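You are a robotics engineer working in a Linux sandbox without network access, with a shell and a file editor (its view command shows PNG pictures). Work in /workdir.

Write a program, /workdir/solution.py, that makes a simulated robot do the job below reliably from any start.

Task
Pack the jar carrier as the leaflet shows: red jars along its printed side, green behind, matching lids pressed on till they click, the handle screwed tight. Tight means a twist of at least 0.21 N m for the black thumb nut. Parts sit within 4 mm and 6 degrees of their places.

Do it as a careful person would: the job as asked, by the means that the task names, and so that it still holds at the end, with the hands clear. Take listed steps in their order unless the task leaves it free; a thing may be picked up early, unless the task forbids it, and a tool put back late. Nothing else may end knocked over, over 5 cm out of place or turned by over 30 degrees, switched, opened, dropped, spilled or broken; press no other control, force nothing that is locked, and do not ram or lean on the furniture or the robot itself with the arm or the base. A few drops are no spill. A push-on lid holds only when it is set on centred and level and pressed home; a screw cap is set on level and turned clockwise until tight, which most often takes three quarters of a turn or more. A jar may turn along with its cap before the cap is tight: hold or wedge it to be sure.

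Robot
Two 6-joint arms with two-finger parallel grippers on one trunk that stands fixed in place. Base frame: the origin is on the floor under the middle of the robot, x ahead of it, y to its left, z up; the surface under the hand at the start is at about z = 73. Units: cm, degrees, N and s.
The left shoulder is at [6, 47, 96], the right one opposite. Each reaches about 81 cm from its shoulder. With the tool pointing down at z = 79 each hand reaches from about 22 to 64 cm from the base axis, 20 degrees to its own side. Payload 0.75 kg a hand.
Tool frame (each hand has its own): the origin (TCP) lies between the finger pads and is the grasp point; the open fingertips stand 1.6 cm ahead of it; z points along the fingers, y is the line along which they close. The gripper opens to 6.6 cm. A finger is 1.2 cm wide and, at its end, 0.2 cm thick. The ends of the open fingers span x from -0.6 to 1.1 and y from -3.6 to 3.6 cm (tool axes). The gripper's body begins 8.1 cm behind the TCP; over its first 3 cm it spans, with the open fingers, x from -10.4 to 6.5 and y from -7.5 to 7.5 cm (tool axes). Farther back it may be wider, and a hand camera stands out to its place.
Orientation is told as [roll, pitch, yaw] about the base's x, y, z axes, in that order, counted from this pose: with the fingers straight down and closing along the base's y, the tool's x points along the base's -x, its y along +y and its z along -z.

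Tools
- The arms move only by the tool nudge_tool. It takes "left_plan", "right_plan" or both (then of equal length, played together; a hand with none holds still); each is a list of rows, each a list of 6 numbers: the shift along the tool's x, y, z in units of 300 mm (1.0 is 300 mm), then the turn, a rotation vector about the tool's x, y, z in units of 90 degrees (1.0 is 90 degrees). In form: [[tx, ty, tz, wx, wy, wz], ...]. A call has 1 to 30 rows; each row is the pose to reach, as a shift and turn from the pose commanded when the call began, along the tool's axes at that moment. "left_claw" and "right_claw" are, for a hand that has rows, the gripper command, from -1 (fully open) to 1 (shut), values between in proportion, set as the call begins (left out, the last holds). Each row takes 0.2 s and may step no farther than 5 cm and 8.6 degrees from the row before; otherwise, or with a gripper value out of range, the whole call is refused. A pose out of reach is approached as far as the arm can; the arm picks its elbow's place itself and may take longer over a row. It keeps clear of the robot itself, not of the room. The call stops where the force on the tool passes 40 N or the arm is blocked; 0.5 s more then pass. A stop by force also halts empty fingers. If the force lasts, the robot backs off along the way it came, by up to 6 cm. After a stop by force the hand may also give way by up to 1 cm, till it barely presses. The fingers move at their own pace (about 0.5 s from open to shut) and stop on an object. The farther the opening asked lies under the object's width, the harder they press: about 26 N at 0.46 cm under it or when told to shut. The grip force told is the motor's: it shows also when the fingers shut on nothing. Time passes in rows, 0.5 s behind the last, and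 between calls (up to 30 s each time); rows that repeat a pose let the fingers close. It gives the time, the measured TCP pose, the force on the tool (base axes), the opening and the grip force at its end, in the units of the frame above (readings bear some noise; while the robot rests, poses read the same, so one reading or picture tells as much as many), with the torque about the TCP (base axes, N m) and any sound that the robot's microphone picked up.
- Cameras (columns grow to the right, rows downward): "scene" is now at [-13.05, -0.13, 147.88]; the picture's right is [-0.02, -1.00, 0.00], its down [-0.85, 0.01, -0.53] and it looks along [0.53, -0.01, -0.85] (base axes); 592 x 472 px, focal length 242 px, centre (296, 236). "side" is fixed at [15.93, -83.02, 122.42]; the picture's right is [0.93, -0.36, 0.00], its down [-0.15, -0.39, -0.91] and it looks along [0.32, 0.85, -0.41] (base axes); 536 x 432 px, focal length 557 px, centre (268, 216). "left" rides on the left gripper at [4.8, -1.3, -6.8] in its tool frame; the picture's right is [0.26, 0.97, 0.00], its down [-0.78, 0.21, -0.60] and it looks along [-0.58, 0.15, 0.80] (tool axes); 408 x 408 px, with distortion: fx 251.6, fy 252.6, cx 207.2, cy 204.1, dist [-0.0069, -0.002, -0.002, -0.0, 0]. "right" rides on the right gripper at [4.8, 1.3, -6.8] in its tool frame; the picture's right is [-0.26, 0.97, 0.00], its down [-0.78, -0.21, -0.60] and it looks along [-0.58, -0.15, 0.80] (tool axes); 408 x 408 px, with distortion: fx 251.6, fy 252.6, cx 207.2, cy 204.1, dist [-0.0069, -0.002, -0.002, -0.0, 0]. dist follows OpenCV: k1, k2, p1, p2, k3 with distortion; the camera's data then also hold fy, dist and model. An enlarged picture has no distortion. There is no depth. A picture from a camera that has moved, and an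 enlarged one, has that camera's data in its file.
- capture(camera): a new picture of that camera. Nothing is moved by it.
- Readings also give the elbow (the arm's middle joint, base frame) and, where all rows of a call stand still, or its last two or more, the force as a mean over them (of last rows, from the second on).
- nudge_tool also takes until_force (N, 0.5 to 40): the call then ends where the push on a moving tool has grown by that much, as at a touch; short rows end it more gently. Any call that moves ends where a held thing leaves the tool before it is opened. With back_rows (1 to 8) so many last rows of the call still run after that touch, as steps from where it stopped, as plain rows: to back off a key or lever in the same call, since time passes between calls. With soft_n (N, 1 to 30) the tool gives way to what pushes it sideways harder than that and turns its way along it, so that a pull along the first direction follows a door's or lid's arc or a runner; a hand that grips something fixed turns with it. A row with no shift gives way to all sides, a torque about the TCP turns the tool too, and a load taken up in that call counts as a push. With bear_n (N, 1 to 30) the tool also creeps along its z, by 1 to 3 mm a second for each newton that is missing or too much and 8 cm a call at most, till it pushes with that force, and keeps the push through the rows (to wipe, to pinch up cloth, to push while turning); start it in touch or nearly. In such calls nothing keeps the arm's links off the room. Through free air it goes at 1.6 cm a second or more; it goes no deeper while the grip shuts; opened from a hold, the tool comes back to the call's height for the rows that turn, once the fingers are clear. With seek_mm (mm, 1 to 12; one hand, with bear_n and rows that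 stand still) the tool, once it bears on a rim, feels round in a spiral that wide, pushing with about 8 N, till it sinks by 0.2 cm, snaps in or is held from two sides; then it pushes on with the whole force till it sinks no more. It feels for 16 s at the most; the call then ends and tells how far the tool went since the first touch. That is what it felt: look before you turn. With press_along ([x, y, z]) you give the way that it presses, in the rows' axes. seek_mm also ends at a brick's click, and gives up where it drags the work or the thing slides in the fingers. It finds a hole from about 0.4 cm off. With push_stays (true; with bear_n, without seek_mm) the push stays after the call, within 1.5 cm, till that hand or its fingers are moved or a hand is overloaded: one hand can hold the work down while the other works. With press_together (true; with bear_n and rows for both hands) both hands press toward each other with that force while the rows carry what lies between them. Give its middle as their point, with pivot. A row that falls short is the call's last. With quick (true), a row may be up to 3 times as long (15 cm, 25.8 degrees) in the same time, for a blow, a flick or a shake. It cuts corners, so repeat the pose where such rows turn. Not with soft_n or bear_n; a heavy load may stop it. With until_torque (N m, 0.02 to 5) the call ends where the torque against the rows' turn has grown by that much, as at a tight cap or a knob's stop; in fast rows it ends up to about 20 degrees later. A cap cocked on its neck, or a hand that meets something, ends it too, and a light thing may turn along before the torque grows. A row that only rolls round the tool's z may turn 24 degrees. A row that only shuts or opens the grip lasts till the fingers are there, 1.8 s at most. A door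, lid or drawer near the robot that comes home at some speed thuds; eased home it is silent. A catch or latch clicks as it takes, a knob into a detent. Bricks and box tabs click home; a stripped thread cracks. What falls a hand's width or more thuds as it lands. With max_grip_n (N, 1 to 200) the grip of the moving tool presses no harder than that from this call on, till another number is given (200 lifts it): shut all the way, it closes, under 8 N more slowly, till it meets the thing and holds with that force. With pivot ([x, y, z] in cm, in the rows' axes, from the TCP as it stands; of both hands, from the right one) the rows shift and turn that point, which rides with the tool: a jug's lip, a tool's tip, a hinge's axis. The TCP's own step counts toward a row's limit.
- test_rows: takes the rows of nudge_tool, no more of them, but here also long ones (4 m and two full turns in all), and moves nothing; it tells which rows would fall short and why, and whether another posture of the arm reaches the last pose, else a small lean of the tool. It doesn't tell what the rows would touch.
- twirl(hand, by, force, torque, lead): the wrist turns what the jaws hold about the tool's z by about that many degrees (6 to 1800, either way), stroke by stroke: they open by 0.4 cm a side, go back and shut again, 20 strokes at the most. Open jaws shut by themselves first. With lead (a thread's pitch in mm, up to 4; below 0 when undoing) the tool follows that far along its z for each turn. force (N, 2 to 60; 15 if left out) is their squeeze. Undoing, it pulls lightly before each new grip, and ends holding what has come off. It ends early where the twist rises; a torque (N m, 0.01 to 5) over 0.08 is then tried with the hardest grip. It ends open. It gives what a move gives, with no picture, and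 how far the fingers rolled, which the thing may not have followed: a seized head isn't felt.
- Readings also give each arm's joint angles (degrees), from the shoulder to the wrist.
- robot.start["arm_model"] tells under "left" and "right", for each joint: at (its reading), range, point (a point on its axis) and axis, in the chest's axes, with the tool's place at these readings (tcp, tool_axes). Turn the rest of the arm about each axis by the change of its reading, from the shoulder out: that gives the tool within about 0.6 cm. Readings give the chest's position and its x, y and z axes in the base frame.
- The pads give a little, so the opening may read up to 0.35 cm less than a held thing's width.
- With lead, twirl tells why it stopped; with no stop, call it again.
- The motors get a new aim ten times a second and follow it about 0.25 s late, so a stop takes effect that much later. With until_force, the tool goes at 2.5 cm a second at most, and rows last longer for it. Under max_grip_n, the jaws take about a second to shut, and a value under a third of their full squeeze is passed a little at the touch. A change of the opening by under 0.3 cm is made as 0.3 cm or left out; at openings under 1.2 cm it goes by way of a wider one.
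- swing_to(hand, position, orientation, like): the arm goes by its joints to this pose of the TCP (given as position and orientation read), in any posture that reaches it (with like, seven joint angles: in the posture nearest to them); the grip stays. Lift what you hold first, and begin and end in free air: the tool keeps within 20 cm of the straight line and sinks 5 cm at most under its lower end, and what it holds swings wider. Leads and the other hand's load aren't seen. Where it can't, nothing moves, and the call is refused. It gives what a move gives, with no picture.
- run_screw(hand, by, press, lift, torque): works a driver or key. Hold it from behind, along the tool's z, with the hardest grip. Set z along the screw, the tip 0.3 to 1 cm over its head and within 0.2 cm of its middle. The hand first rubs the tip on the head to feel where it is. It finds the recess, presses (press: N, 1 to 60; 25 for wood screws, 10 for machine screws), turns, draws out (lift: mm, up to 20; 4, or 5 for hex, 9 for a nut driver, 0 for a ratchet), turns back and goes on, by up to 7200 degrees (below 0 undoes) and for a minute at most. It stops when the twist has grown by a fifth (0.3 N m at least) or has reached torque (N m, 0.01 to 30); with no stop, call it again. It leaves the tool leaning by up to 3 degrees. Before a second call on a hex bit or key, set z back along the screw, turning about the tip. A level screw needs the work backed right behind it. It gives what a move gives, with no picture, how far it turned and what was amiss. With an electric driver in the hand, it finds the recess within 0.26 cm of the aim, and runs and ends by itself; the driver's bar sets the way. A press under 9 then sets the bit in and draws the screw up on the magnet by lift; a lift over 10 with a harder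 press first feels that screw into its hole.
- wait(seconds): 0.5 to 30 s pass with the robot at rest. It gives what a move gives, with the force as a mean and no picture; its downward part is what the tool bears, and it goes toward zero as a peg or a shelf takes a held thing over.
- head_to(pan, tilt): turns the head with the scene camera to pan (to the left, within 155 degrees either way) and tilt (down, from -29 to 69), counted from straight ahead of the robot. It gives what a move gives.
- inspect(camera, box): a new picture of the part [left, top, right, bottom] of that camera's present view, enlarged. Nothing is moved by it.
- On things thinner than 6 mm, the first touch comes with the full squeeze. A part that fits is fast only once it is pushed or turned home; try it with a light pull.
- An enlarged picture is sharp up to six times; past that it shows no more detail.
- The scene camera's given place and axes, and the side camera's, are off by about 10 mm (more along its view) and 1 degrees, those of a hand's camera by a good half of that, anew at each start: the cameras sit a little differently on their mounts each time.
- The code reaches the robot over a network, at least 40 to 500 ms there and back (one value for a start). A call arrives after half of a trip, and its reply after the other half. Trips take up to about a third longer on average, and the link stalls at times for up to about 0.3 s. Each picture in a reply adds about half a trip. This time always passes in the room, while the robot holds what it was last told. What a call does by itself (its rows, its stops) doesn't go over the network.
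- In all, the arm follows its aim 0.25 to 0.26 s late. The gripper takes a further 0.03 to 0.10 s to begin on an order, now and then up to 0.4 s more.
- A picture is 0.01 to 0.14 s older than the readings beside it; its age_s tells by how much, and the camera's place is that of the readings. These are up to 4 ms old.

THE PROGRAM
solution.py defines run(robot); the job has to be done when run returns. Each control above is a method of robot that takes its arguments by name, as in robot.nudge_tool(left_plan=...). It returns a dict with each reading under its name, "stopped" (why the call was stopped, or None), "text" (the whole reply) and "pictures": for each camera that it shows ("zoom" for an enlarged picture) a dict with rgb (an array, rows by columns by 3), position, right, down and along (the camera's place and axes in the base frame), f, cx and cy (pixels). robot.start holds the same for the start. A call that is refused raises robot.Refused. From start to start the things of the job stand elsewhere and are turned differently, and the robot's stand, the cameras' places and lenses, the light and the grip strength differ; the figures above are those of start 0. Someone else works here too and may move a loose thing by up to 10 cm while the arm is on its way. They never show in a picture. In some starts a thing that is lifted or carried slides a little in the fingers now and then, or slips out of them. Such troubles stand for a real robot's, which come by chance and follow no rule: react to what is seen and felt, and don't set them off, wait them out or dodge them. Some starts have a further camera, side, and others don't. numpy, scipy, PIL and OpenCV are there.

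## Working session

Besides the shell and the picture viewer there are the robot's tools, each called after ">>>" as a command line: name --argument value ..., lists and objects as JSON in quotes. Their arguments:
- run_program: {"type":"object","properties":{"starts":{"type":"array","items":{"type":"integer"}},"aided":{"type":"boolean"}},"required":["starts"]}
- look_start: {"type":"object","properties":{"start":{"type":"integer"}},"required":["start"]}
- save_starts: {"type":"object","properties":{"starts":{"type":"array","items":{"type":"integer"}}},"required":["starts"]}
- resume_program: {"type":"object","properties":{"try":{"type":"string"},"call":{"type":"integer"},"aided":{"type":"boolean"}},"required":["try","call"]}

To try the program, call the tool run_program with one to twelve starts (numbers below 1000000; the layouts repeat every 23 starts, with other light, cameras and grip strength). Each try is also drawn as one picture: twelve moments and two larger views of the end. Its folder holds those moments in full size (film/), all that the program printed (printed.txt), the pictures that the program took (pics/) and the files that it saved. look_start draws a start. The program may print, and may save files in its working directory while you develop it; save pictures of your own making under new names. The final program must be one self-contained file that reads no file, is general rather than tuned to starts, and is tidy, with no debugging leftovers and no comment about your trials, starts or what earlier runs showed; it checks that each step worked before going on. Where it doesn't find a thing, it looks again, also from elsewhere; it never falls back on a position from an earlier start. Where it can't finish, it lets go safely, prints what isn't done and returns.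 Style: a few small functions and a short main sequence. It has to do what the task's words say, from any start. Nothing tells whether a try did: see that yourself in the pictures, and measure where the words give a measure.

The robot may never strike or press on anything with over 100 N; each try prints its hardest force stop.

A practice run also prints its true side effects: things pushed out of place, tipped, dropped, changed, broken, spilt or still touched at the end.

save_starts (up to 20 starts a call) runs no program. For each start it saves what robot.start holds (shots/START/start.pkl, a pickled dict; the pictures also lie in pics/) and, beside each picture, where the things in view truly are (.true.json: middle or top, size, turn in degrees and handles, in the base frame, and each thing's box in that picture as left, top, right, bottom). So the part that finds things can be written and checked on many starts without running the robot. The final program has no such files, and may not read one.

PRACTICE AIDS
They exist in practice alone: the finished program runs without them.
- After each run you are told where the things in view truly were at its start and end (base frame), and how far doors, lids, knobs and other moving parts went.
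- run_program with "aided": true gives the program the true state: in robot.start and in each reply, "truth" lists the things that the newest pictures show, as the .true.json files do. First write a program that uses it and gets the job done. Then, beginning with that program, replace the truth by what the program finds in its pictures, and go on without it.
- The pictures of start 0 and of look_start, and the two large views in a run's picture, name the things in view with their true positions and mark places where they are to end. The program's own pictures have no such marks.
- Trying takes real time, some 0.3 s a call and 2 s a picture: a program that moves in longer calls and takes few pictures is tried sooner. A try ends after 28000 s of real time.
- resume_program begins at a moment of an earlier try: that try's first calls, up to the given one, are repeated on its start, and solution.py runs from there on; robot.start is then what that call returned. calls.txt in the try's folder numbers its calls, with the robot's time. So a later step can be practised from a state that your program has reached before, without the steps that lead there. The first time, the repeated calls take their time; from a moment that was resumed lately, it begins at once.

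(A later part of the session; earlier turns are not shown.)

```bash
cd /workdir; cat src/d_world.py
```

```text
# ---------------------------------------------------------------- the things on the table

COUNTS = {"carrier": 1, "long divider": 1, "short divider": 2, "jar": 6, "lid": 6, "handle": 1, "nut": 2}
LEAST_MERIT = {"carrier": 0.45, "pot": 0.3, "jar": 0.45, "lid": 0.75, "handle": 0.7, "rack": 0.45, "nut": 0.72}
LEAST_SUPPORT = {"handle": 0.78}  # its long edges also fit where it has only been slid along them
LEAFLET, LEAFLET_LEAN = (21.5, 31.5), 15
SLACK = spread(0.08, 0.18)
SCENE_DOUBT = spread((1.2, 1.2, 1.8), 1.0)
GROUND = np.array([[(x, y, TABLE) for y in range(-56, 57)] for x in range(24, 86)], float)
BARE_GUESS = np.array([(x, y, TABLE) for x in range(36, 68) for y in range(-34, 35)], float)


def lasting(before, after):
    """The share of an arm's slack that stays as it is when the tool goes from one pose to another."""
    moved = untwist(inv(before) @ after)
    return np.exp(-norm(moved[:3]) / 25 - norm(moved[3:]) / 1.5)


class Hand:
    """What is believed about one arm: its joints, its tool and its camera."""

    def __init__(self, belief, name, start):
        self.name, self.joints, parent = name, [], None
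        for degrees in (1.0, 0.6, 0.6, 2.3, 1.6, 2.8):
            parent = Node(belief, parent, np.eye(4), np.zeros((6, 6)))
            about = [degrees if axis == JOINT_AXES[len(self.joints)] else 0.05 for axis in "xyz"]
            parent.fade(0.0, spread(0.04, about))
            self.joints.append(parent)
        self.tool = Node(belief, parent, shift(WRIST) @ turn("y", 90), SLACK)
        self.read = tool_at(start[name + "_position"], start[name + "_orientation"])
        mount = inv(self.read) @ camera_pose(start["pictures"][name])
        self.camera = Node(belief, self.tool, mount, spread((0.45, 0.45, 0.7), 0.5))
        self.take(start)

    def take(self, reply):
        self.width = reply[self.name + "_gripper_width"]
        self.follow(tool_at(reply[self.name + "_position"], reply[self.name + "_orientation"]))

    def follow(self, read):
        """Moves the believed arm to where the motors read the tool."""
        keep = lasting(self.read, read)
        self.tool.fade(keep, (1 - keep ** 2) * SLACK)
        self.read, self.angles = read, joints_for(self.name, read)
        for node, axis, angle, link in zip(self.joints, JOINT_AXES, self.angles, (0,) + LINKS):
            node.base = (frame(shoulder(self.name)) if node.parent is None else shift(link)) @ turn(axis, angle)

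    def view(self, picture):
        self.follow(camera_pose(picture) @ inv(self.camera.base))
        return View(picture, self.camera)

    def angles_for(self, pose):
        """What the joints will read when the tool truly has this pose."""
        mean, angles = self.tool.belief.mean, joints_for(self.name, pose)
        errors = [twist(mean[node.slot]) for node in self.joints]
        tool = self.tool.base @ twist(lasting(self.tool.pose, pose) * mean[self.tool.slot])
        for _ in range(3):
            true = frame(shoulder(self.name))
            for error, axis, angle, link in zip(errors, JOINT_AXES, angles, (0,) + LINKS):
                true = true @ shift(link) @ turn(axis, angle) @ error
            angles = joints_for(self.name, pose @ inv(true @ tool) @ joint_frames(self.name, angles)[-1])
        return angles

    def hulls(self, camera):
        """The parts of this arm that may stand in a camera's way."""
        hulls = [apply(self.tool.pose, corners) for corners in gripper_hulls(self.name, self.width)]
        return hulls[:4] if camera is self.camera else hulls + [apply(j.pose, LINK_HULL) for j in self.joints[1:3]]

    def calibrate_mount(self, views):
        """Finds where the camera sits on the gripper from the outline of the open fingers. Tells how well that fits."""
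        edges = []
        for corners in (finger_corners(self.width, side) for side in (-1, 1)):
            edges += [line(corners[i], corners[i] + 0.7 * (corners[i + 4] - corners[i]), 0.15) for i in (1, 3)]
            edges.append(line(corners[0], corners[3], 0.06)[2:-2])
        edges, belief, fits = np.vstack(edges), self.camera.belief, []
        prior, shifts = belief.mean.copy(), twists(steps(1.6, 0.08), steps(1.6, 0.08), steps(2.4, 0.24), 0, 0, 0)
        shifts = shifts[np.argsort(-sum(view.edge_scores(inv(self.camera.local @ shifts), edges, 70) for view in views))]
        for _ in range(20):
            belief.mean = prior.copy()
            belief.mean[self.camera.slot] += untwist(shifts[0])
            shown = views[0].at(views[0].free, views[0].project(apply(self.tool.pose, edges[:, :3])))
            sights = [Sight(view, self.tool, edges[shown]) for view in views]
            cov = fit_sights(belief, sights, prior, (6, 4, 3, 2, 2, 1.5))
            fits.append((np.mean([sight.support for sight in sights]), belief.mean, cov))
            shifts = shifts[norm((shifts - shifts[0])[:, :3, 3] * (1, 1, 0.6), axis=1) > 0.25]
        support, belief.mean, belief.cov = max(fits, key=lambda fit: fit[0])
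        return support


class World:
    """Finds the things in pictures and keeps track of them."""

    def __init__(self, start):
        self.belief, self.things, self.leaflet = Belief(), [], standing(85, 0)
        self.scene = Node(self.belief, None, camera_pose(start["pictures"]["scene"]), SCENE_DOUBT)
        self.hands = {name: Hand(self.belief, name, start) for name in SIDE}
        self.row_colours = {"front": "red", "back": "green"}

    def known(self, kind=None):
        return [thing for thing in self.things if not thing.missing and kind in (None, thing.kind)]

    @property
    def carrier(self):
        if not self.known("carrier"):
            raise Trouble("the carrier is not to be seen")
        return self.known("carrier")[0]

    def mask_robot(self, view):
        for hand in self.hands.values():
            view.free &= ~view.cover(hand.hulls(view.camera), 0.15 if view.camera is hand.camera else 0.5)

    def explained(self, view, but=None, margin=0.2):
        """A mask of the pixels that known things account for."""
        return view.cover([apply(pose, solid.corners) for shape, pose in self.bodies(but) for solid in shape.solids],
                          margin)

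    def paints(self, view):
        if view.paints is None:
            bare = view.project(BARE_GUESS)
            clear = view.at(view.free & ~self.explained(view), bare)
            view.learn_paints(bare[clear] if clear.sum() > 10 else np.argwhere(view.free)[::50, ::-1])
        return view.paints

    def paint(self, view, name, points):
        return view.at(self.paints(view)[name], view.project(points))

    def visible(self, view, points, others):
        """Which of these points the camera sees past the (shape, pose) pairs."""
        camera = view.camera.pose
        seen = apply(inv(camera), points)
        shown = view.at(view.free, view.pixels(seen)) & (seen[:, 2] > 2) & (points[:, 2] > TABLE - 0.1)
        for shape, pose in others:
            local, eye = apply(inv(pose), points[shown]), apply(inv(pose), camera[:3, 3])
            rays = (local - eye) / norm(local - eye, axis=1, keepdims=True)
            if shown.any() and norm(np.cross(rays, eye), axis=1).min() < norm(shape.corners, axis=1).max():
                shown[shown] = ~np.any([solid.hides(eye, local) for solid in shape.solids], 0)
        return shown

    def bodies(self, but=None):
        return [(thing.shape, thing.pose) for thing in self.known() if thing is not but]

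    def sight(self, view, node, shape, pose, others):
        """The edges that the view should show of a shape at this pose, or None if they are too few."""
        edges = shape.outline(apply(inv(pose), view.camera.pose[:3, 3]))
        shown = self.visible(view, apply(pose, edges[:, :3]), others + [(shape, pose)])
        return Sight(view, node, edges[shown], shown.mean()) if shown.sum() >= 14 else None

    def sights(self, view):
        bodies = dict(zip(self.known(), self.bodies()))
        sights = (self.sight(view, thing, *body, [b for t, b in bodies.items() if t is not thing])
                  for thing, body in bodies.items())
        return [sight for sight in sights if sight]

    def aim(self, view):
        """Searches a hand camera's pose, where that is too uncertain for edges to be matched at once."""
        sights = [s for s in self.sights(view) if not s.node.holder] if view.camera is not self.scene else []
        if not sights:
            return False
        anchor = (self.known("carrier") or [sights[0].node])[0]
        camera, moves = view.camera.pose, view.camera.relative_jacobian(anchor)
        edges = np.vstack([np.c_[apply(s.node.pose, s.edges[:, :3]), s.edges[:, 3:] @ s.node.pose[:3, :3].T]
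                           for s in sights])
        points, doubt = thinned(edges[:, :3], 50), moves @ self.belief.cov @ moves.T + spread(0.01, 0.01)
        flow = [view.pixels(apply(inv(camera @ twist(1e-4 * axis)), points)) - view.project(points) for axis in np.eye(6)]
        flow = np.reshape(flow, (6, -1)) / 1e-4
        stiffness = flow @ flow.T / len(points)
        blur = np.sqrt(np.trace(stiffness @ doubt))
        if blur < 1.5:
            return False
        random, best = np.random.default_rng(0), np.zeros((1, 6))
        for pixels, count in ((np.inf, int(min(12000, 500 * blur))), (5, 3000), (3, 2000), (2, 1500), (1, 1000)):
            scatter = 1.5 * inv(inv(doubt) + 6 * stiffness / pixels ** 2)
            tries = np.resize(best, (count, 6)) + random.multivariate_normal(np.zeros(6), scatter, count)
            tries = np.vstack([best, tries])
            best = tries[np.argsort(-view.edge_scores(inv(camera @ twists_from(tries)), edges, 300))[:int(count / 60)]]
        steer(view.camera, anchor, best[0])
        return True

    def fit(self, views):
        """Fits the belief's mean to these views. Gives the sights, and the share of their edges that are met."""
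        prior = self.belief.mean.copy()
        if any([self.aim(view) for view in views]):
            fit_sights(self.belief, [s for view in views for s in self.sights(view)], prior, (5, 4))
        sights = [s for view in views for s in self.sights(view)]
        fit_sights(self.belief, sights, prior, (5, 4, 3, 2))
        return sights, sum(s.support * len(s.edges) for s in sights) / max(1, sum(len(s.edges) for s in sights))

    def update(self, views):
        """Takes in what these views show. Gives the support for each thing that they should show well."""
        belief, tries, tool = self.belief, [], views[0].camera.parent
        prior, cov = belief.mean.copy(), belief.cov.copy()
        for extra in (0, 1, 9) if tool else (0,):
            belief.mean, belief.cov = prior.copy(), cov.copy()
            if extra:
                tool.fade(1.0, extra * spread(0.3, 0.7))
            sights, met = self.fit(views)
            tries.append((met - 0.03 * extra ** 0.5, sights, belief.mean, belief.cov))
            if met > 0.72:
                break
        met, sights, belief.mean, belief.cov = max(tries, key=lambda attempt: attempt[0])
        good = [s for s in sights if s.support > 0.5 and met > 0.45]
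        belief.cov = fit_sights(belief, good, prior, (2, 2))
        support = {}
        for sight in sights:
            if sight in good:
                self.note_colour(sight.view, sight.node)
            if sight in good and sight.support > 0.75 and sight.node.parent is None and not lying(sight.node.pose):
                self.note_side(sight.view, sight.node)
            if sight.share > 0.2:
                support[sight.node] = max(support.get(sight.node, 0), sight.support)
        return support

    def note_colour(self, view, thing):
        if thing.kind in ("jar", "lid"):
            points = apply(thing.pose, LABEL if thing.kind == "jar" else thing.shape.spots)
            points = points[self.visible(view, points, self.bodies())]
            thing.redness += np.sum(self.paint(view, "red", points) - self.paint(view, "green", points))

    def note_side(self, view, thing):
        """Turns the belief over if a near view shows the floor of a lid's hollow though it should not, or the reverse."""
        level = thing.pose @ inv(thing.rest)
        eye = apply(inv(level), view.camera.pose[:3, 3])
        if thing.kind == "lid" and view.f > 11 * norm(eye):
            edges = HOLLOW[HOLLOW[:, :2] @ eye[:2] < -0.7 * norm(eye[:2])]
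            sight = Sight(view, None, edges[self.visible(view, apply(level, edges[:, :3]), self.bodies(thing))])
            if len(sight.edges) >= 10:
                sight.measure(level, 2)
                if sight.support < 0.3 if toppled(thing.pose) else sight.support > 0.75:
                    thing.slid_to(thing.pose @ thing.shape.on_head, 0.1, 0)

    def note_print(self, view):
        """Gives the red jars the back row if the carrier's front wall shows no print."""
        points = apply(self.carrier.pose, LETTERING)
        shades = view.at(view.image, view.project(points[self.visible(view, points, self.bodies(self.carrier))])).mean(1)
        if len(shades) > len(points) / 2 and np.mean(shades < np.percentile(shades, 80) - 0.3) < 0.12:
            self.row_colours = {"front": "green", "back": "red"}

    def overlaps(self, shape, poses, but):
        """Which of these poses put the shape where a known thing is."""
        spots = apply(poses, shape.spots)[..., :2]
        taken = np.zeros(len(poses), bool)
        for other, pose in self.bodies(but):
            if other is not SHAPES["rack"] or shape.round:
                planes = ConvexHull(apply(pose, other.corners)[:, :2]).equations
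                taken |= ((spots @ planes[:, :2].T + planes[:, 2]).max(-1) < 0.1).any(1)
        return taken

    def best_fits(self, view, shape, poses, edges, doubt, apart, tries, thing=None):
        """The best fits, as (support, pose), of a shape among these poses, tried so many cm apart."""
        poses = poses[np.argsort(-view.edge_scores(inv(view.camera.pose) @ poses, edges))[:3000]]
        fits, others = [], self.bodies(thing)
        while len(poses) and tries:
            sight = self.sight(view, None, shape, poses[0], others)
            if sight and sight.share > 0.12:
                pose = sight.refine(poses[0], doubt)
                fits.append((sight.support, pose))
            ends = apply(poses, shape.corners[[0, -1]])
            poses, tries = poses[norm(ends - ends[0], axis=2).max(1) > apart], tries - 1
        return sorted(fits, key=lambda fit: -fit[0])

    def refind(self, views, thing):
        """Searches near the believed pose of a thing that fits poorly. Tells whether it found a better one."""
        sights = [self.sight(view, thing, thing.shape, thing.pose, self.bodies(thing)) for view in views]
        sight = max(filter(None, sights), key=lambda s: len(s.edges) * s.view.f ** 0.5, default=None)
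        if sight is None or any(lid.body is thing for lid in self.known("lid") if lid is not thing):
            return False
        sight.measure(thing.pose, 2)
        if thing.holder:
            pitches = steps(8 if thing.kind == "nut" else 36, 2)
            poses = thing.holder.tool.pose @ twists(steps(1.5, 0.15), 0, steps(2.0, 0.15), 0, pitches, 0) @ thing.local
        else:
            seated = (0.45, 12) if thing.kind == "short divider" else (0.75 * thing.shape.round, 0)
            reach, skew = seated if thing.packed else (1.8, 6)
            shifts, skews = steps(reach, 0.15), steps(skew * thing.shape.swivels(thing.pose), 1)
            poses = thing.pose @ inv(thing.rest) @ twists(shifts, shifts, 0, 0, 0, skews) @ thing.rest
        fits = self.best_fits(sight.view, thing.shape, poses, sight.edges, thing.play(), 0.45, 6, thing)
        gain, least = (0.15, 0.58) if thing.kind == "nut" else (0.08, 0.7 if thing.holder else 0.6)
        if not fits or fits[0][0] < max(sight.support + gain, least):
            return False
        body = thing.body
        body.put(fits[0][1] @ inv(thing.pose) @ body.pose, thing.play() * (1 if thing.parent else 25), body.parent)
        return True

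    def track(self, views, things):
        """Updates the belief, and searches again for those of the things that fit poorly."""
        support = self.update(views)
        moved = [thing for thing in things if support.get(thing, 1) < 0.75 and self.refind(views, thing)]
        return self.update(views) if moved else support

    def likely_poses(self, view, shape, rest):
        """Poses all over the table where the shape, resting so, would show its paint and no known thing stands."""
        step, paints = 0.35 if shape.round else 0.9, self.paints(view)
        scale = view.f / norm(view.camera.pose[:3, 3] - (50, 0, TABLE))
        grid = twists(np.arange(28, 80, step), np.arange(-58, 48, step), TABLE, 0, 0, 0)
        grid = grid[self.before_leaflet(grid[:, :3, 3]) > 0]
        pixels = view.project(grid[:, :3, 3])
        grid = grid[view.at(view.free, pixels) & (view.at(cv2.blur(paints["table"], (int(9 * scale),) * 2), pixels) > 0.1)]
        if shape.round and lying(rest):
            flank = view.project(apply(grid, ring(0.4 * shape.radius, 2 * shape.radius - 0.3, 6)[:, :3]))
            paint, least = ("bright", 0.3) if shape is SHAPES["jar"] else (shape.paint, 0.6)
            grid = grid[view.at(paints[paint] * ~self.explained(view), flank).mean(1) > least]
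            poses = (twists(0, 0, 0, 0, 0, range(0, 360, 8)) @ shift(-shape.height / 2) @ rest)[:, None]
            return (grid[:, None, None] @ poses @ twists(0, 0, 0, 0, (0, -18), 0)).reshape(-1, 4, 4)
        if shape.round:
            poses = grid[self.paint(view, shape.paint, apply(grid, shape.spots)).mean(1) > 0.6]
            if shape is SHAPES["jar"]:
                label = view.project(apply(poses, LABEL[LABEL[:, 0] < -1]))
                poses = poses[view.at(np.maximum(paints["bright"], self.explained(view)), label).mean(1) > 0.15]
            return poses[~self.overlaps(shape, poses, None)] @ rest
        rims, to_camera = shape.rims(), inv(view.camera.pose)
        grid = grid[~self.overlaps(SHAPES["nut"], grid, None)]
        poses = np.vstack([grid @ turn("z", yaw) @ rest for yaw in np.arange(-90, 90, 5)])
        poses = poses[np.argsort(-view.warm_rims(to_camera @ poses, thinned(rims, 40), 0.7 * scale))[:2000]]
        poses = poses[~self.overlaps(shape, poses, None)][:300]
        nudges = inv(rest) @ twists((-0.3, 0, 0.3), (-0.3, 0, 0.3), 0, 0, 0, (-1.7, 0, 1.7)) @ rest
        poses = (poses[:, None] @ nudges).reshape(-1, 4, 4)
        return poses[np.argsort(-view.warm_rims(to_camera @ poses, thinned(rims, 100), 0.3 * scale))[:1500]]

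    def stands_out(self, view, shape, pose):
        """From 0 to 1: whether the shape there covers pixels of its own and has bare table around it."""
        hulls, unexplained = [apply(pose, solid.corners) for solid in shape.solids], ~self.explained(view)
        body = view.cover(hulls, 0) & view.free
        halo = view.cover(hulls, 1.0) & ~view.cover(hulls, 0.3) & view.free & unexplained
        if not body.any() or not halo.any():
            return 0.0
        bare = self.paints(view)["table"][halo].mean()
        merit = ramp(unexplained[body].mean(), 0.15, 0.4) * ramp(bare, 0, 0.4)
        if shape.round and shape is not SHAPES["jar"] and toppled(pose):
            merit *= ramp(min(bare, self.paints(view)[shape.paint][body].mean()), 0.4, 0.75)
        if shape.round:
            return merit
        return merit * ramp(view.warm_rims(inv(view.camera.pose) @ pose[None], shape.rims(), 2.5)[0], 0.2, 0.7)

    def labelled(self, view, pose):
        """From 0 to 1: whether a jar at this pose would show a label's colours."""
        points = apply(pose, LABEL)
        points = points[self.visible(view, points, self.bodies() + [(SHAPES["jar"], pose)])]
        return ramp(self.paint(view, "bright", points).mean(), 0, 0.4) if len(points) > 2 else 0.7

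    def merit(self, view, shape, support, pose):
        merit = support * self.stands_out(view, shape, pose) * (support > 0.62 or not toppled(pose))
        return merit * (0.5 + 0.5 * self.labelled(view, pose)) if shape is SHAPES["jar"] else merit

    def discover(self, views, kind, count, least, upset=False):
        """Looks all over the table for things of a kind, upset ones too if asked, and admits the likeliest
        till there are `count`."""
        first = not any(thing.kind == kind for thing in self.things)
        racked = [(t.kind, t.local) for t in self.things if getattr(t.parent, "kind", "") == "rack" and not t.lost]
        shape, found = filled_rack(RACKED if first else racked) if kind == "rack" else SHAPES[kind], []
        rests = [np.eye(4)] + upset * [shape.on_side] + (upset and kind == "nut") * [shape.on_head]
        while len(self.known(kind)) < count:
            found = [fit for fit in found if not self.overlaps(shape, fit[-1][None], None)[0]]
            if max((self.merit(*fit) for fit in found), default=0) < min(least + 0.2, 0.9):
                found = [(view, shape, *fit) for view in views for rest in rests
                         for fit in self.best_fits(view, shape, self.likely_poses(view, shape, rest), shape.edges,
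                                                   shape.sliding(rest, 0.5, 3), 1 + shape.round, 2 * count + 8)]
            merit, pose = max(((self.merit(*fit), fit[-1]) for fit in found), key=lambda m: m[0], default=(0, None))
            if merit < least:
                break
            thing = self.admit(kind, pose, shape.sliding(pose, 20, 30))
            for divider, place in RACKED if kind == "rack" and first else ():
                self.admit(divider, pose @ place, spread((0.05, 0.3, 0.01), (1, 0.05, 0.5)), thing)

    def level_camera(self, halves):
        """Fits the scene camera's height and slant to the clearest round things."""
        for kind in ("jar", "lid"):
            self.discover(halves, kind, 4, 0.3)
        for _ in range(2):
            self.update(halves)
            self.scene.put(self.scene.pose, SCENE_DOUBT)
            for thing in self.known():
                thing.slid_to(thing.pose, 20, 0)
        for thing in self.known():
            thing.lost = True
        for view in halves:
            view.paints = None

    def survey(self, halves, whole, upset=()):
        """Finds whatever is missing in enlarged pictures of the table. Things of some kinds may be upset."""
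        for kind, least in LEAST_MERIT.items():
            views = halves if SHAPES[kind].round else halves + [whole] if kind == "handle" else [whole]
            self.discover(views, kind, COUNTS.get(kind, 1), least, kind in upset)
        self.track(halves, self.known())

    def review(self, views):
        """Gives up the loose things that these views no longer show where they were."""
        for thing in self.known():
            thing.loosen()
        for thing, support in self.track(views, self.known()).items():
            if support < LEAST_SUPPORT.get(thing.kind, 0.6) and not (thing.packed or thing.parent or thing.kind == "pot"):
                thing.lost = True

    def retrieve(self, views, thing, places):
        """Looks for a lost thing about each (parent, pose), and takes the first where it shows."""
        for parent, pose in places:
            thing.lost, thing.holder = False, None
            thing.put(pose, thing.play(), parent)
            if self.track(views, [thing]).get(thing, 0) > LEAST_SUPPORT.get(thing.kind, 0.7):
                return
        thing.lost = True

    def lacking(self):
        return [kind for kind, count in COUNTS.items() if len(self.known(kind)) < count]

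    def map_ground(self, view):
        """Notes how deep each cm of the table's plane lies in bare table (above 0) or in something foreign."""
        bare = np.maximum(self.paints(view)["table"], self.explained(view, margin=0.5))
        bare = view.at(np.where(view.free, bare, 0.5).astype(np.float32), view.project(GROUND))
        inside = (cv2.blur(bare, (2, 2)) > 0.7).astype(np.uint8)
        self.ground = cv2.distanceTransform(inside, cv2.DIST_L2, 5) - cv2.distanceTransform(1 - inside, cv2.DIST_L2, 5)

    def find_front(self, view):
        """Finds the table's front edge, as the clearest line across the picture in front of all things."""
        nearest = min((apply(pose, shape.corners)[:, 0].min() for shape, pose in self.bodies()), default=40)
        xs, ys, lines = np.arange(25, max(nearest, 28), 0.25), np.arange(-30, 25, 0.5), []
        for slope in steps(0.12, 0.01):
            points = np.stack(np.broadcast_arrays(xs[:, None] + slope * ys, ys, TABLE), -1)
            shades = np.median(view.at(view.image, view.project(points)), 1)
            lines += [(norm(change), x, slope) for change, x in zip(shades[3:] - shades[:-3], xs)]
        _, x, slope = max(lines)
        self.front = min(x + 1.8, nearest), slope

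    def inboard(self, points):
        """How far the points lie behind the table's front edge."""
        return points[..., 0] - self.front[0] - self.front[1] * points[..., 1]

    def find_leaflet(self, view):
        """Finds the leaflet, which leans on the wall, as a board of dense print with a plain surround."""
        slopes = np.hypot(*np.gradient(view.image.mean(2)))
        busy = ramp(cv2.blur(slopes, (5, 5)), 0.01, 0.05)
        board = np.array([(0, y, z) for y in range(-24, 25) for z in range(15, 35)], float)
        inside = np.minimum(LEAFLET[0] - np.abs(board[:, 1]), LEAFLET[1] - board[:, 2])
        printed, around = board[(inside > 1) & (inside < 4)], board[inside < 0]
        poses = twists(np.arange(60, 80, 0.5), np.arange(-25, 26), TABLE, 0, 0, steps(6, 3)) @ turn("y", LEAFLET_LEAN)
        scores = [[view.at(busy, view.project(apply(chunk, points))).mean(1) for points in (printed, around)]
                  for chunk in np.array_split(poses, 30)]
        self.leaflet = poses[np.subtract(*np.hstack(scores)).argmax()]

    def before_leaflet(self, points):
        """How far the points are clear of the leaflet and the room behind it, at the least."""
        local = apply(inv(self.leaflet), points)
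        return np.max([-local[..., 0], np.abs(local[..., 1]) - LEAFLET[0], local[..., 2] - LEAFLET[1]], 0)

    def ground_at(self, points):
        index = np.rint(points[..., :2] - GROUND[0, 0, :2]).astype(int).clip(0, np.subtract(GROUND.shape[:2], 1))
        return self.ground[index[..., 0], index[..., 1]]

    def admit(self, kind, pose, doubt, parent=None):
        lost = [thing for thing in self.things if thing.lost and thing.kind == kind]
        thing = lost[0] if lost else Thing(self.belief, kind)
        self.things += [] if lost else [thing]
        thing.put(pose, doubt, parent)
        thing.lost, thing.packed, thing.holder, thing.redness = False, False, None, 0.0
        return thing
```

```bash
cd /workdir; cat src/b_shapes.py; cat src/c_vision.py
```

```text
# ---------------------------------------------------------------- shapes

def ring(radius, z, count, x=0.0, y=0.0):
    """Points round a level circle, each with its tangent."""
    angle = np.arange(count) * 2 * np.pi / count
    c, s = np.cos(angle), np.sin(angle)
    return np.c_[x + radius * c, y + radius * s, z + 0 * c, -s, c, 0 * c]


def line(start, end, step=0.5):
    """Points along a straight edge, each with its tangent."""
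    start, along = np.array(start, float), np.subtract(end, start)
    count = max(2, int(norm(along) / step))
    share = (np.arange(count)[:, None] + 0.5) / count
    return np.c_[start + share * along, np.tile(along / norm(along), (count, 1))]


class Solid:
    """A convex solid. A round one keeps its axis and radius as `tube`."""

    def __init__(self, corners, edges=None, tube=None):
        self.corners, self.edges, self.tube = np.array(corners, float), edges, tube
        self.planes = np.unique(ConvexHull(self.corners).equations.round(5), axis=0)
        self.low, self.high = self.corners.min(0), self.corners.max(0)

    def gaps(self, points):
        """How far the points are from this solid and from the room under it."""
        radius = self.tube[1] if self.tube else 0.0
        aside = np.maximum(self.low + radius - points, points - self.high + radius)[:, :2].clip(0)
        return np.hypot((norm(aside, axis=1) - radius).clip(0), (points[:, 2] - self.high[2]).clip(0))

    def distances(self, points):
        """How far the points are outside the solid, at the least."""
        return (points @ self.planes[:, :3].T + self.planes[:, 3]).max(-1)

    def hides(self, eye, points):
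        height = points @ self.planes[:, :3].T + self.planes[:, 3] + 0.02
        rate = (eye - points) @ self.planes[:, :3].T
        cut = -height / np.where(np.abs(rate) < 1e-9, 1e-9, rate)
        return np.where(rate < -1e-9, cut, 0).max(1).clip(0) < np.where(rate >= -1e-9, cut, 1).min(1).clip(None, 1)


def block(x, y, z):
    corners = np.array(list(itertools.product(x, y, z)), float)
    pairs = [(i, i | bit) for i in range(8) for bit in (1, 2, 4) if not i & bit]
    return Solid(corners, np.vstack([line(corners[i], corners[j]) for i, j in pairs]))


def rod(radius, z, y=0.0, rims=None):
    corners = np.vstack([ring(radius, level, 16, y=y)[:, :3] for level in z])
    edges = [ring(radius, level, int(12 + 12 * radius), y=y) for level in (z if rims is None else rims)]
    return Solid(corners, np.vstack([np.zeros((0, 6))] + edges), (y, radius, *z))


def skin(corners, step):
    """Points about a step apart all over the convex hull of these corners."""
    points = []
    for triangle in corners[ConvexHull(corners).simplices]:
        count = int(2 * norm(triangle - np.roll(triangle, 1, 0), axis=1).max() / step) + 1
        shares = [(i, j, count - i - j) for i in range(count + 1) for j in range(count + 1 - i)]
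        points.append(np.array(shares) @ triangle / count)
    points = np.vstack([corners] + points)
    return points[np.unique(np.floor(points / step), axis=0, return_index=True)[1]]


class Shape:
    """Solids, the edges that they show, and spots on top where their paint is tested."""

    def __init__(self, solids, paint, spots, marks=()):
        self.solids, self.paint, self.spots = solids, paint, np.array(spots, float)[:, :3]
        self.corners = np.vstack([solid.corners for solid in solids])
        self.height = self.corners[:, 2].max()
        self.round = all(solid.tube for solid in solids)
        edges = [s.edges if s.tube else s.edges[self.creased(s.edges)] for s in solids]
        self.edges = np.vstack(edges + list(marks))
        self.skin = np.vstack([self.corners] + [skin(solid.corners, 0.8) for solid in solids])
        self.radius = norm(self.corners[:, :2], axis=1).max()
        self.on_side = shift(0, 0, self.corners[:, 0].max()) @ turn("y", 90)
        self.on_head = shift(0, 0, self.height) @ turn("y", 180)

    def swivels(self, pose):
        """Whether a turn about the vertical would show."""
        return not self.round or lying(pose)

    def sliding(self, pose, cm, degrees):
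        """The covariance, in its own axes, of a slide on what it stands on. A round thing that lies may rock, too."""
        axes, rocks = adjoint(inv(frame(rotation=pose[:3, :3]))), self.round and lying(pose)
        rise, tilt = (0.15, min(degrees, 4)) if rocks else (0.01, 0.02)
        return axes @ spread((cm, cm, rise), (tilt, tilt, degrees * self.swivels(pose))) @ axes.T

    def rims(self):
        """The edges of blocks that lie on the whole's convex hull, each with the normals of its two faces,
        ordered so that the edge's normal in a picture points outward when the first one faces the camera."""
        hull, rims = ConvexHull(self.corners).equations, []
        for solid in (solid for solid in self.solids if not solid.tube):
            for edge in solid.edges[self.creased(solid.edges)]:
                if (hull[:, :3] @ edge[:3] + hull[:, 3]).max() > -0.01:
                    first, second = solid.planes[np.abs(solid.planes @ np.r_[edge[:3], 1]) < 1e-3, :3]
                    rims.append(np.r_[edge[:3], np.cross(first, second), first, second])
        return np.array(rims)

    def creased(self, edges):
        """False where two blocks meet flush."""
        probes = np.array(list(itertools.product((-0.03, 0.03), repeat=3)))
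        filled = sum(np.any([s.distances(edges[:, :3] + probe) < 0 for s in self.solids], 0) for probe in probes)
        return filled % 4 != 0

    def outline(self, eye):
        """The edges, with the flanks of round parts as they lie when seen from `eye`."""
        edges = [self.edges]
        for y, radius, low, high in (solid.tube for solid in self.solids if solid.tube):
            toward = np.arctan2(eye[1] - y, eye[0])
            half = np.arccos(radius / max(np.hypot(eye[0], eye[1] - y), radius))
            for angle in (toward - half, toward + half) if half > 0.2 else ():
                u, v = radius * np.cos(angle), y + radius * np.sin(angle)
                edges.append(line((u, v, low), (u, v, high), 0.35))
        return np.vstack(edges)


FLOOR, WALL_TOP, POST_TOP, STUD_TOP, STUD_Y, STUD_RADIUS = 0.8, 4.5, 11.8, 15.0, 10.55, 0.38
STUD_AXES = np.array([(0, y, z) for y in (-STUD_Y, STUD_Y) for z in np.arange(STUD_TOP - STUD_RADIUS, WALL_TOP, -0.8)])
CELL_X, CELL_Y, DIVIDER_HEIGHT, JAR_TOP, LID_SEAT, HANDLE_TOP = 3.3, 6.6, 3.6, 6.8, 5.75, POST_TOP + 1.6


def carrier_shape():
    solids = [block((-7.15, 7.15), (-11.45, 11.45), (0, FLOOR))]
    for s in (-1, 1):
        solids += [block((6.35 * s, 7.15 * s), (-11.45, 11.45), (FLOOR, WALL_TOP)),
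                   block((-6.35, 6.35), (9.65 * s, 11.45 * s), (FLOOR, WALL_TOP)),
                   block((-1.1, 1.1), (9.86 * s, 11.45 * s), (WALL_TOP, POST_TOP)),
                   rod(STUD_RADIUS, (POST_TOP, STUD_TOP), y=STUD_Y * s, rims=())]
    return Shape(solids, "wood", [(x, y, 2) for x in (-6, 0, 6) for y in (-10.5, -5, 0, 5, 10.5)])


def divider_shape(half, notches, notch_z):
    marks = [line((x, y + side, notch_z[0]), (x, y + side, notch_z[1]), 0.3)
             for x in (-0.25, 0.25) for y in notches for side in (-0.3, 0.3)]
    spots = [(0, y, z) for y in np.linspace(1 - half, half - 1, 6) for z in (2.2, 3.2)]
    return Shape([block((-0.25, 0.25), (-half, half), (0, DIVIDER_HEIGHT))], "wood", spots, marks)


RACK_SLOTS = (-3.5, 0.0, 3.5)
SHAPES = {
    "carrier": carrier_shape(),
    "long divider": divider_shape(9.55, (-CELL_X, CELL_X), (1.8, 3.0)),
    "short divider": divider_shape(6.25, (0,), (0.6, 1.8)),
    "rack": Shape([block((-4.75, 4.75), (-5, 5), (0, 1.4))], "wood",
                  [(x, y, 1.4) for x in (-4, -1.7, 1.7, 4) for y in (-4, 0, 4)]),
    "handle": Shape([block((-1.1, 1.1), (-12, 12), (0, 1.6))], "wood", line((0, -12, 1.3), (0, 12, 1.3), 2),
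                    [ring(0.47, 1.6, 14, y=y) for y in (-STUD_Y, STUD_Y)]),
    "jar": Shape([rod(2.5, (0.25, 5.55), rims=(0.25, 1.48, 5.06)), rod(2.21, (5.55, 6.6), rims=()),
                  rod(2.03, (6.6, JAR_TOP), rims=(JAR_TOP,))], "pale", ring(1.4, JAR_TOP, 8)),
    "lid": Shape([rod(2.6, (0, 1.4))], "bright", ring(1.8, 1.4, 8)),
    "nut": Shape([rod(1.47, (0.6, 1.8)), rod(0.9, (0, 0.6), rims=(0,))], "black", ring(0.9, 1.8, 8),
                 [ring(0.36, 1.8, 10)]),
    "pot": Shape([rod(5.5, (0, 9.4))], "green", [(-5, y, z) for y in (-2, 0, 2) for z in (1, 4, 7)]),
}
RACKED = [(kind, shift(x, 0, 0.6)) for kind, x in zip(("short divider", "short divider", "long divider"), RACK_SLOTS)]
LABEL = np.vstack([ring(2.5, z, 20)[:, :3] for z in (1.8, 2.5, 3.3, 4.7)])
HOLLOW = ring(2.25, 0.3, 40)
LETTERING = np.array([(-7.15, y, z) for y in np.arange(-8, 8, 0.2) for z in np.arange(1.6, 3.7, 0.2)])


def filled_rack(dividers):
    """The rack as one shape with the (kind, place) pairs that stand in it."""
    blocks = [block(*(np.sort(apply(place, SHAPES[kind].corners), 0)[[0, -1]].T)) for kind, place in dividers]
    spots = [apply(place, SHAPES[kind].spots[1::2]) for kind, place in dividers] or [SHAPES["rack"].spots]
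    return Shape(SHAPES["rack"].solids + blocks, "wood", np.vstack(spots))


TIP, PAD_X = 1.6, 0.15
FINGER = np.array([(0.634, 0, TIP), (0.634, 0.217, TIP), (-0.333, 0.217, TIP), (-0.333, 0, TIP),
                   (2.45, 0.544, -4), (1.768, 2.638, -4), (-1.768, 2.638, -4), (-2.319, 0.544, -4)])


def finger_corners(width, side):
    return (FINGER + (0, width / 2, 0)) * (1, side, 1)


def box_corners(x, y, z):
    return np.array(list(itertools.product(x, y, z)), float)


def gripper_hulls(hand, width):
    """The corners of the gripper's convex parts in the tool's frame, the two fingers first."""
    camera_y = -1.3 * SIDE[hand]
    return [finger_corners(width, -1), finger_corners(width, 1),
            box_corners((-2.6, 2.8), (-width / 2 - 2.7, -width / 2 - 0.5), (-8.1, -4)),
            box_corners((-2.6, 2.8), (width / 2 + 0.5, width / 2 + 2.7), (-8.1, -4)),
            box_corners((-2.3, 2.3), (-7.6, 7.6), (-11.5, -8.1)),
            box_corners((-3.8, 3.8), (-4, 4), (-11.5, -8.1)),
            box_corners((3.8, 6.6), (camera_y - 1.1, camera_y + 1.1), (-9.4, -6.6)),
            box_corners((-10.5, -2.5), (-2.4, 2.4), (-14, -8.5)),
            box_corners((-3.3, 3.3), (-3.3, 3.3), (-23, -11.5))]


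LINK_HULL = box_corners((-4, 33), (-3.7, 3.7), (-3.7, 5))


# ---------------------------------------------------------------- what is believed about poses

class Belief:
    """One Gaussian over the small pose errors of all cameras, joints and things."""

    def __init__(self):
        self.mean, self.cov = np.zeros(0), np.zeros((0, 0))

    def new_slot(self):
        self.mean, self.cov = np.pad(self.mean, (0, 6)), np.pad(self.cov, (0, 6))
        return slice(len(self.mean) - 6, len(self.mean))


class Node:
    """A frame that lies at `base` in its parent's frame, give or take an error that is estimated."""

    def __init__(self, belief, parent, base, doubt):
        self.belief, self.slot = belief, belief.new_slot()
        self.attach(parent, base, doubt)

    def attach(self, parent, base, doubt):
        self.parent, self.base = parent, base
        self.fade(0.0, doubt)

    def put(self, pose, doubt, parent=None):
        self.attach(parent, pose if parent is None else inv(parent.pose) @ pose, doubt)

    def fade(self, keep, doubt):
        """Keeps only that share of what is known of the error, and adds fresh doubt."""
        self.belief.mean[self.slot] *= keep
        self.belief.cov[self.slot] *= keep
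        self.belief.cov[:, self.slot] *= keep
        self.belief.cov[self.slot, self.slot] += doubt

    @property
    def local(self):
        return self.base @ twist(self.belief.mean[self.slot])

    @property
    def pose(self):
        return self.local if self.parent is None else self.parent.pose @ self.local

    def chain(self):
        return [self] if self.parent is None else self.parent.chain() + [self]

    def jacobian(self):
        matrix, pose = np.zeros((6, len(self.belief.mean))), np.eye(4)
        for node in self.chain():
            pose = pose @ node.local
            matrix[:, node.slot] = adjoint(pose)
        return matrix

    def relative_jacobian(self, other):
        """How the errors move this node against the other one, in this node's axes."""
        return adjoint(inv(self.pose)) @ (self.jacobian() - other.jacobian())


IN_HAND = spread((0.25, 0.06, 0.25), (0.8, 4, 0.8))
NUT_IN_HAND = spread((0.25, 0.06, 0.25), (0.5, 1, 0.5))


class Thing(Node):
    """A part of the job. `holder` is the hand that holds it, if one does, `packed` tells that it was put in,
    and `twist` is the greatest twist that it bore."""

    def __init__(self, belief, kind):
        super().__init__(belief, None, np.eye(4), np.zeros((6, 6)))
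        self.kind, self.shape = kind, SHAPES[kind]
        self.redness, self.twist, self.lost, self.packed, self.holder = 0.0, 0.0, False, False, None

    @property
    def colour(self):
        return "" if self.kind not in ("jar", "lid") else "red" if self.redness > 0 else "green"

    @property
    def missing(self):
        return self.lost or isinstance(self.parent, Thing) and self.parent.missing

    def __repr__(self):
        return f"{self.colour} {self.kind}".strip()

    @property
    def top(self):
        return apply(self.pose, self.shape.corners)[:, 2].max()

    @property
    def rest(self):
        """Its pose in a level frame under it."""
        return self.shape.on_side if lying(self.pose) else self.shape.on_head if toppled(self.pose) else np.eye(4)

    @property
    def body(self):
        """What moves when this thing is pushed: a lid that is on takes its jar along."""
        return self.parent if getattr(self.parent, "kind", "") == "jar" else self

    def play(self):
        """How the thing may shift unseen, in the fingers or on what it stands on."""
        if self.holder:
            carry = adjoint(inv(self.local))
            return carry @ (NUT_IN_HAND if self.kind == "nut" else IN_HAND) @ carry.T
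        if self.packed and "divider" in self.kind:
            return self.shape.sliding(self.pose, 0.08, 2.0 if self.kind == "short divider" else 0.3)
        return self.shape.sliding(self.pose, 0.25, 1.2) * (4 if lying(self.pose) else 1)

    def slid_to(self, pose, cm, degrees):
        self.put(pose, self.shape.sliding(pose, cm, degrees))

    def loosen(self):
        self.body.fade(1.0, self.play() / 9)

    def hold(self, hand, local):
        self.holder, self.base = hand, local
        self.attach(hand.tool, local, np.zeros((6, 6)))
        self.fade(0.0, self.play() / 4)

    def set_down(self, parent, level):
        """Takes the thing to be standing where it is let go, at that height."""
        pose, self.holder = standing(*self.pose[:2, 3], yaw_of(self.pose @ inv(self.rest)), level) @ self.rest, None
        self.put(pose, self.play() + spread((0, 0, 0.04), (0.3, 0.3, 0)) * bool(parent), parent)
        if self.body is not self:
            parent.put(pose @ shift(0, 0, -LID_SEAT), self.play(), parent.parent)
            self.attach(parent, shift(0, 0, LID_SEAT), spread(0.03, (0.3, 0.3, 0)))


# ---------------------------------------------------------------- pictures

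def ramp(value, low, high):
    return np.clip((value - low) / (high - low), 0, 1)


def thinned(rows, count):
    return rows[np.linspace(0, len(rows) - 1, min(count, len(rows))).astype(int)]


def camera_pose(picture):
    axes = np.array([picture["right"], picture["down"], picture["along"]]).T
    return frame(picture["position"], Rotation.from_matrix(axes).as_matrix())


class View:
    """An undistorted picture. `free` is false where the robot or the picture's border is in the way."""

    def __init__(self, picture, camera):
        self.camera, self.f, self.rgb = camera, picture["f"], picture["rgb"]
        self.centre = np.array([picture["cx"], picture["cy"]]) - 0.5
        if "dist" in picture:
            lens, ideal = (np.array([[self.f, 0, self.centre[0]], [0, fy, self.centre[1]], [0, 0, 1]])
                           for fy in (picture["fy"], self.f))
            maps = cv2.initUndistortRectifyMap(lens, np.array(picture["dist"]), None, ideal,
                                               self.rgb.shape[1::-1], cv2.CV_32FC1)
            self.rgb = cv2.remap(self.rgb, *maps, cv2.INTER_CUBIC, borderMode=cv2.BORDER_REPLICATE)
        self.image = np.log(cv2.GaussianBlur(self.rgb.astype(np.float32), (0, 0), 0.6) + 25)
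        self.free = np.pad(np.ones(np.subtract(self.rgb.shape[:2], 8), bool), 4)
        self.ridges, self.paints = None, None

    def pixels(self, seen):
        """Projects points that are given in the camera's frame."""
        return self.f * seen[..., :2] / np.maximum(seen[..., 2:], 0.01) + self.centre

    def project(self, points):
        return self.pixels(apply(inv(self.camera.pose), points))

    def at(self, layer, pixels):
        index = np.rint(pixels).astype(int)
        return layer[index[..., 1].clip(0, layer.shape[0] - 1), index[..., 0].clip(0, layer.shape[1] - 1)]

    def cover(self, hulls, margin):
        """A mask of the convex hulls of these sets of corners, widened by so many cm."""
        mask = np.zeros(self.free.shape, np.uint8)
        for seen in (apply(inv(self.camera.pose), corners) for corners in hulls):
            if seen[:, 2].min() > 1:
                outline = cv2.convexHull(self.pixels(seen).astype(np.int32))
                cv2.fillConvexPoly(mask, outline, 1)
                cv2.polylines(mask, [outline], True, 1, int(2 * margin * self.f / seen[:, 2].max()) + 1)
        return mask > 0

    def trace(self, relative, edges):
        """Edge points in the camera's frame, and the edges' normals in the picture."""
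        seen = apply(relative, edges[:, :3])
        along = edges[:, 3:6] @ np.swapaxes(relative[..., :3, :3], -1, -2)
        tangent = along[..., :2] * seen[..., 2:] - seen[..., :2] * along[..., 2:]
        return seen, tangent[..., ::-1] * (-1, 1) / (norm(tangent, axis=-1, keepdims=True) + 1e-9)

    def nearest_edges(self, pixels, normals, window):
        """How far along each normal the picture shows an edge, and how clearly (0 to 1)."""
        across, along = np.arange(-window - 1.5, window + 1.51, 0.5), np.linspace(-2.5, 2.5, 5)
        strip = (pixels[:, None, None] + normals[:, None, None] * across[:, None, None]
                 + (normals[:, ::-1] * (1, -1))[:, None, None] * along[:, None]).astype(np.float32)
        profile = cv2.remap(self.image, strip.reshape(len(pixels), -1, 2), None, cv2.INTER_LINEAR,
                            borderMode=cv2.BORDER_REPLICATE).reshape(len(pixels), len(across), 5, 3).mean(2)
        slope = norm(profile[:, 2:] - profile[:, :-2], axis=2)
        before, here, after, across = slope[:, :-2], slope[:, 1:-1], slope[:, 2:], across[2:-2]
        peak = (here >= before) & (here > after) & (here > 0.025)
        merit = peak * np.minimum(here, 0.25) * np.exp(-0.85 * (across / window) ** 2)
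        best = np.arange(len(pixels)), merit.argmax(1)
        fraction = (before - after)[best] / np.minimum((before - 2 * here + after)[best], -1e-6)
        return across[best[1]] + 0.25 * fraction.clip(-1, 1), peak[best] * np.minimum(here[best] / 0.08, 1)

    def edge_scores(self, relatives, edges, count=120):
        """How well the edges meet the picture's, for each of many poses in the camera's frame."""
        if self.ridges is None:
            dx, dy = (cv2.Sobel(self.image, cv2.CV_32F, *order) / 8 for order in ((1, 0), (0, 1)))
            total = np.sqrt((dx ** 2 + dy ** 2).sum(2)) + 1e-4
            slopes = (norm(dx * np.cos(a) + dy * np.sin(a), axis=2) for a in np.arange(12) * np.pi / 12)
            layers = ((np.tanh(slope / 0.1) * (slope / total) ** 8).astype(np.float32) for slope in slopes)
            self.ridges = np.dstack([(cv2.GaussianBlur(layer, (0, 0), 2) - cv2.GaussianBlur(layer, (0, 0), 6))
                                     * self.free for layer in layers])
        edges, scores = thinned(edges, count), []
        for chunk in np.array_split(relatives, len(relatives) // 1500 + 1):
            seen, normals = self.trace(chunk, edges)
            index = np.rint(self.pixels(seen)).astype(int).clip(0, np.subtract(self.free.shape[::-1], 1))
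            slant = np.rint(np.arctan2(normals[..., 1], normals[..., 0]) * 12 / np.pi).astype(int) % 12
            scores.append(self.ridges[index[..., 1], index[..., 0], slant].mean(1))
        return np.concatenate(scores)

    def learn_paints(self, bare):
        """Grades every pixel by its colour against the table's, which shows at the pixels `bare`."""
        light = np.log(cv2.GaussianBlur(self.rgb.astype(np.float32), (0, 0), 0.8) + 6)
        red, green, blue = np.moveaxis(light - np.median(self.at(light, bare), axis=0), 2, 0)
        warmth, tint = red - blue, red - green - 0.6 * (green - blue)
        paints = {"red": ramp(red - green, 0.3, 0.5), "warmth": warmth.clip(-0.45, 0.6),
                  "green": ramp(green - red, 0.35, 0.55) * ramp(green - blue, -0.3, -0.15)}
        grey = ramp(-warmth, 0.05, 0.18) * (1 - paints["green"])
        paints.update(bright=paints["red"] + paints["green"], pale=grey * ramp(green, -0.15, 0.15),
                      black=grey * ramp(-green, -0.1, 0.15))
        paints["table"] = (ramp(-np.abs(tint), -0.16, -0.11) * ramp(-np.abs(warmth), -0.6, -0.5)
                           * (1 - ramp(-warmth, 0.1, 0.2) * ramp(green, 0.2, 0.35)))
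        self.paints = paints

    def warm_rims(self, relatives, edges, gap):
        """For each pose, the share of the outline that is warmer in hue inside than outside."""
        warmth, scores = cv2.GaussianBlur(self.paints["warmth"], (0, 0), gap / 2), []
        for chunk in np.array_split(relatives, len(relatives) // 2000 + 1):
            seen, normals = self.trace(chunk, edges)
            facing = [(edges[:, k:k + 3] @ np.swapaxes(chunk[:, :3, :3], 1, 2) * seen).sum(2) < 0 for k in (6, 9)]
            outward = facing[0].astype(int) - facing[1]
            pixels, step = self.pixels(seen), gap * normals * outward[..., None]
            rise = ramp(self.at(warmth, pixels - step) - self.at(warmth, pixels + step), 0.02, 0.09)
            scores.append((rise * self.at(self.free, pixels)).sum(1) / np.abs(outward).sum(1).clip(1))
        return np.concatenate(scores)


class Sight:
    """Edges of one body that a view should show, and how well it does."""

    def __init__(self, view, node, edges, share=1.0):
        self.view, self.node, self.edges, self.share, self.support = view, node, edges, share, 0.0

    def measure(self, pose, window):
        """The normal equations for a small twist of the body, in its own axes."""
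        relative = inv(self.view.camera.pose) @ pose
        seen, normals = self.view.trace(relative, self.edges)
        offsets, clearness = self.view.nearest_edges(self.view.pixels(seen), normals, window)
        self.support = np.mean(np.minimum(2 * clearness, 1) * (np.abs(offsets) < 1.0))
        scale = self.view.f / seen[:, 2:]
        pull = np.c_[normals, -(normals * seen[:, :2]).sum(1) / seen[:, 2]] * scale @ relative[:3, :3]
        rows = np.c_[pull, np.cross(self.edges[:, :3], pull)]
        weighted = rows * (0.8 * clearness / (1 + (offsets / (0.3 * window)) ** 2))[:, None]
        return weighted.T @ rows, weighted.T @ offsets

    def refine(self, pose, doubt, windows=(5, 4, 3, 2, 2)):
        """Fits this body alone, with the camera as it is believed to be."""
        error = np.zeros(6)
        for window in windows:
            matrix, vector = self.measure(pose @ twist(error), window)
            error = np.linalg.solve(np.eye(6) + doubt @ matrix, doubt @ (vector + matrix @ error))
        self.measure(pose @ twist(error), 2)
        return pose @ twist(error)


MODEL_DOUBT = spread(0.015, 0.1)


def fit_sights(belief, sights, prior, windows):
    """Moves the belief's mean to fit all sights at once. Gives the covariance that results."""
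    size = len(prior)
    for window in windows:
        total, pull = np.zeros((size, size)), np.zeros(size)
        for sight in sights:
            matrix, vector = sight.measure(sight.node.pose, window)
            moves = sight.node.relative_jacobian(sight.view.camera)
            soften = moves.T @ inv(np.eye(6) + matrix @ MODEL_DOUBT)
            total += soften @ matrix @ moves
            pull += soften @ vector
        cov = np.linalg.solve(np.eye(size) + belief.cov @ total, belief.cov)
        belief.mean = prior + cov @ (pull + total @ (belief.mean - prior))
    return (cov + cov.T) / 2


def steer(node, other, change):
    """Changes the belief's mean as little as may be, so that `node` makes this twist against `other`."""
    moves = node.relative_jacobian(other)
    gain = node.belief.cov @ moves.T
    node.belief.mean = node.belief.mean + gain @ np.linalg.solve(moves @ gain + spread(0.02, 0.02), change)


def steps(reach, step):
    count = int(reach / step + 0.5)
    return np.arange(-count, count + 1) * step


def twists_from(vectors):
    poses = np.tile(np.eye(4), (len(vectors), 1, 1))
    poses[:, :3, 3], poses[:, :3, :3] = vectors[:, :3], Rotation.from_rotvec(vectors[:, 3:]).as_matrix()
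    return poses


def twists(*axes):
    """The poses for all combinations of values along and about the six axes (cm, degrees)."""
    grid = np.stack(np.meshgrid(*axes, indexing="ij"), -1).reshape(-1, 6)
    return twists_from(np.c_[grid[:, :3], np.radians(grid[:, 3:])])
```

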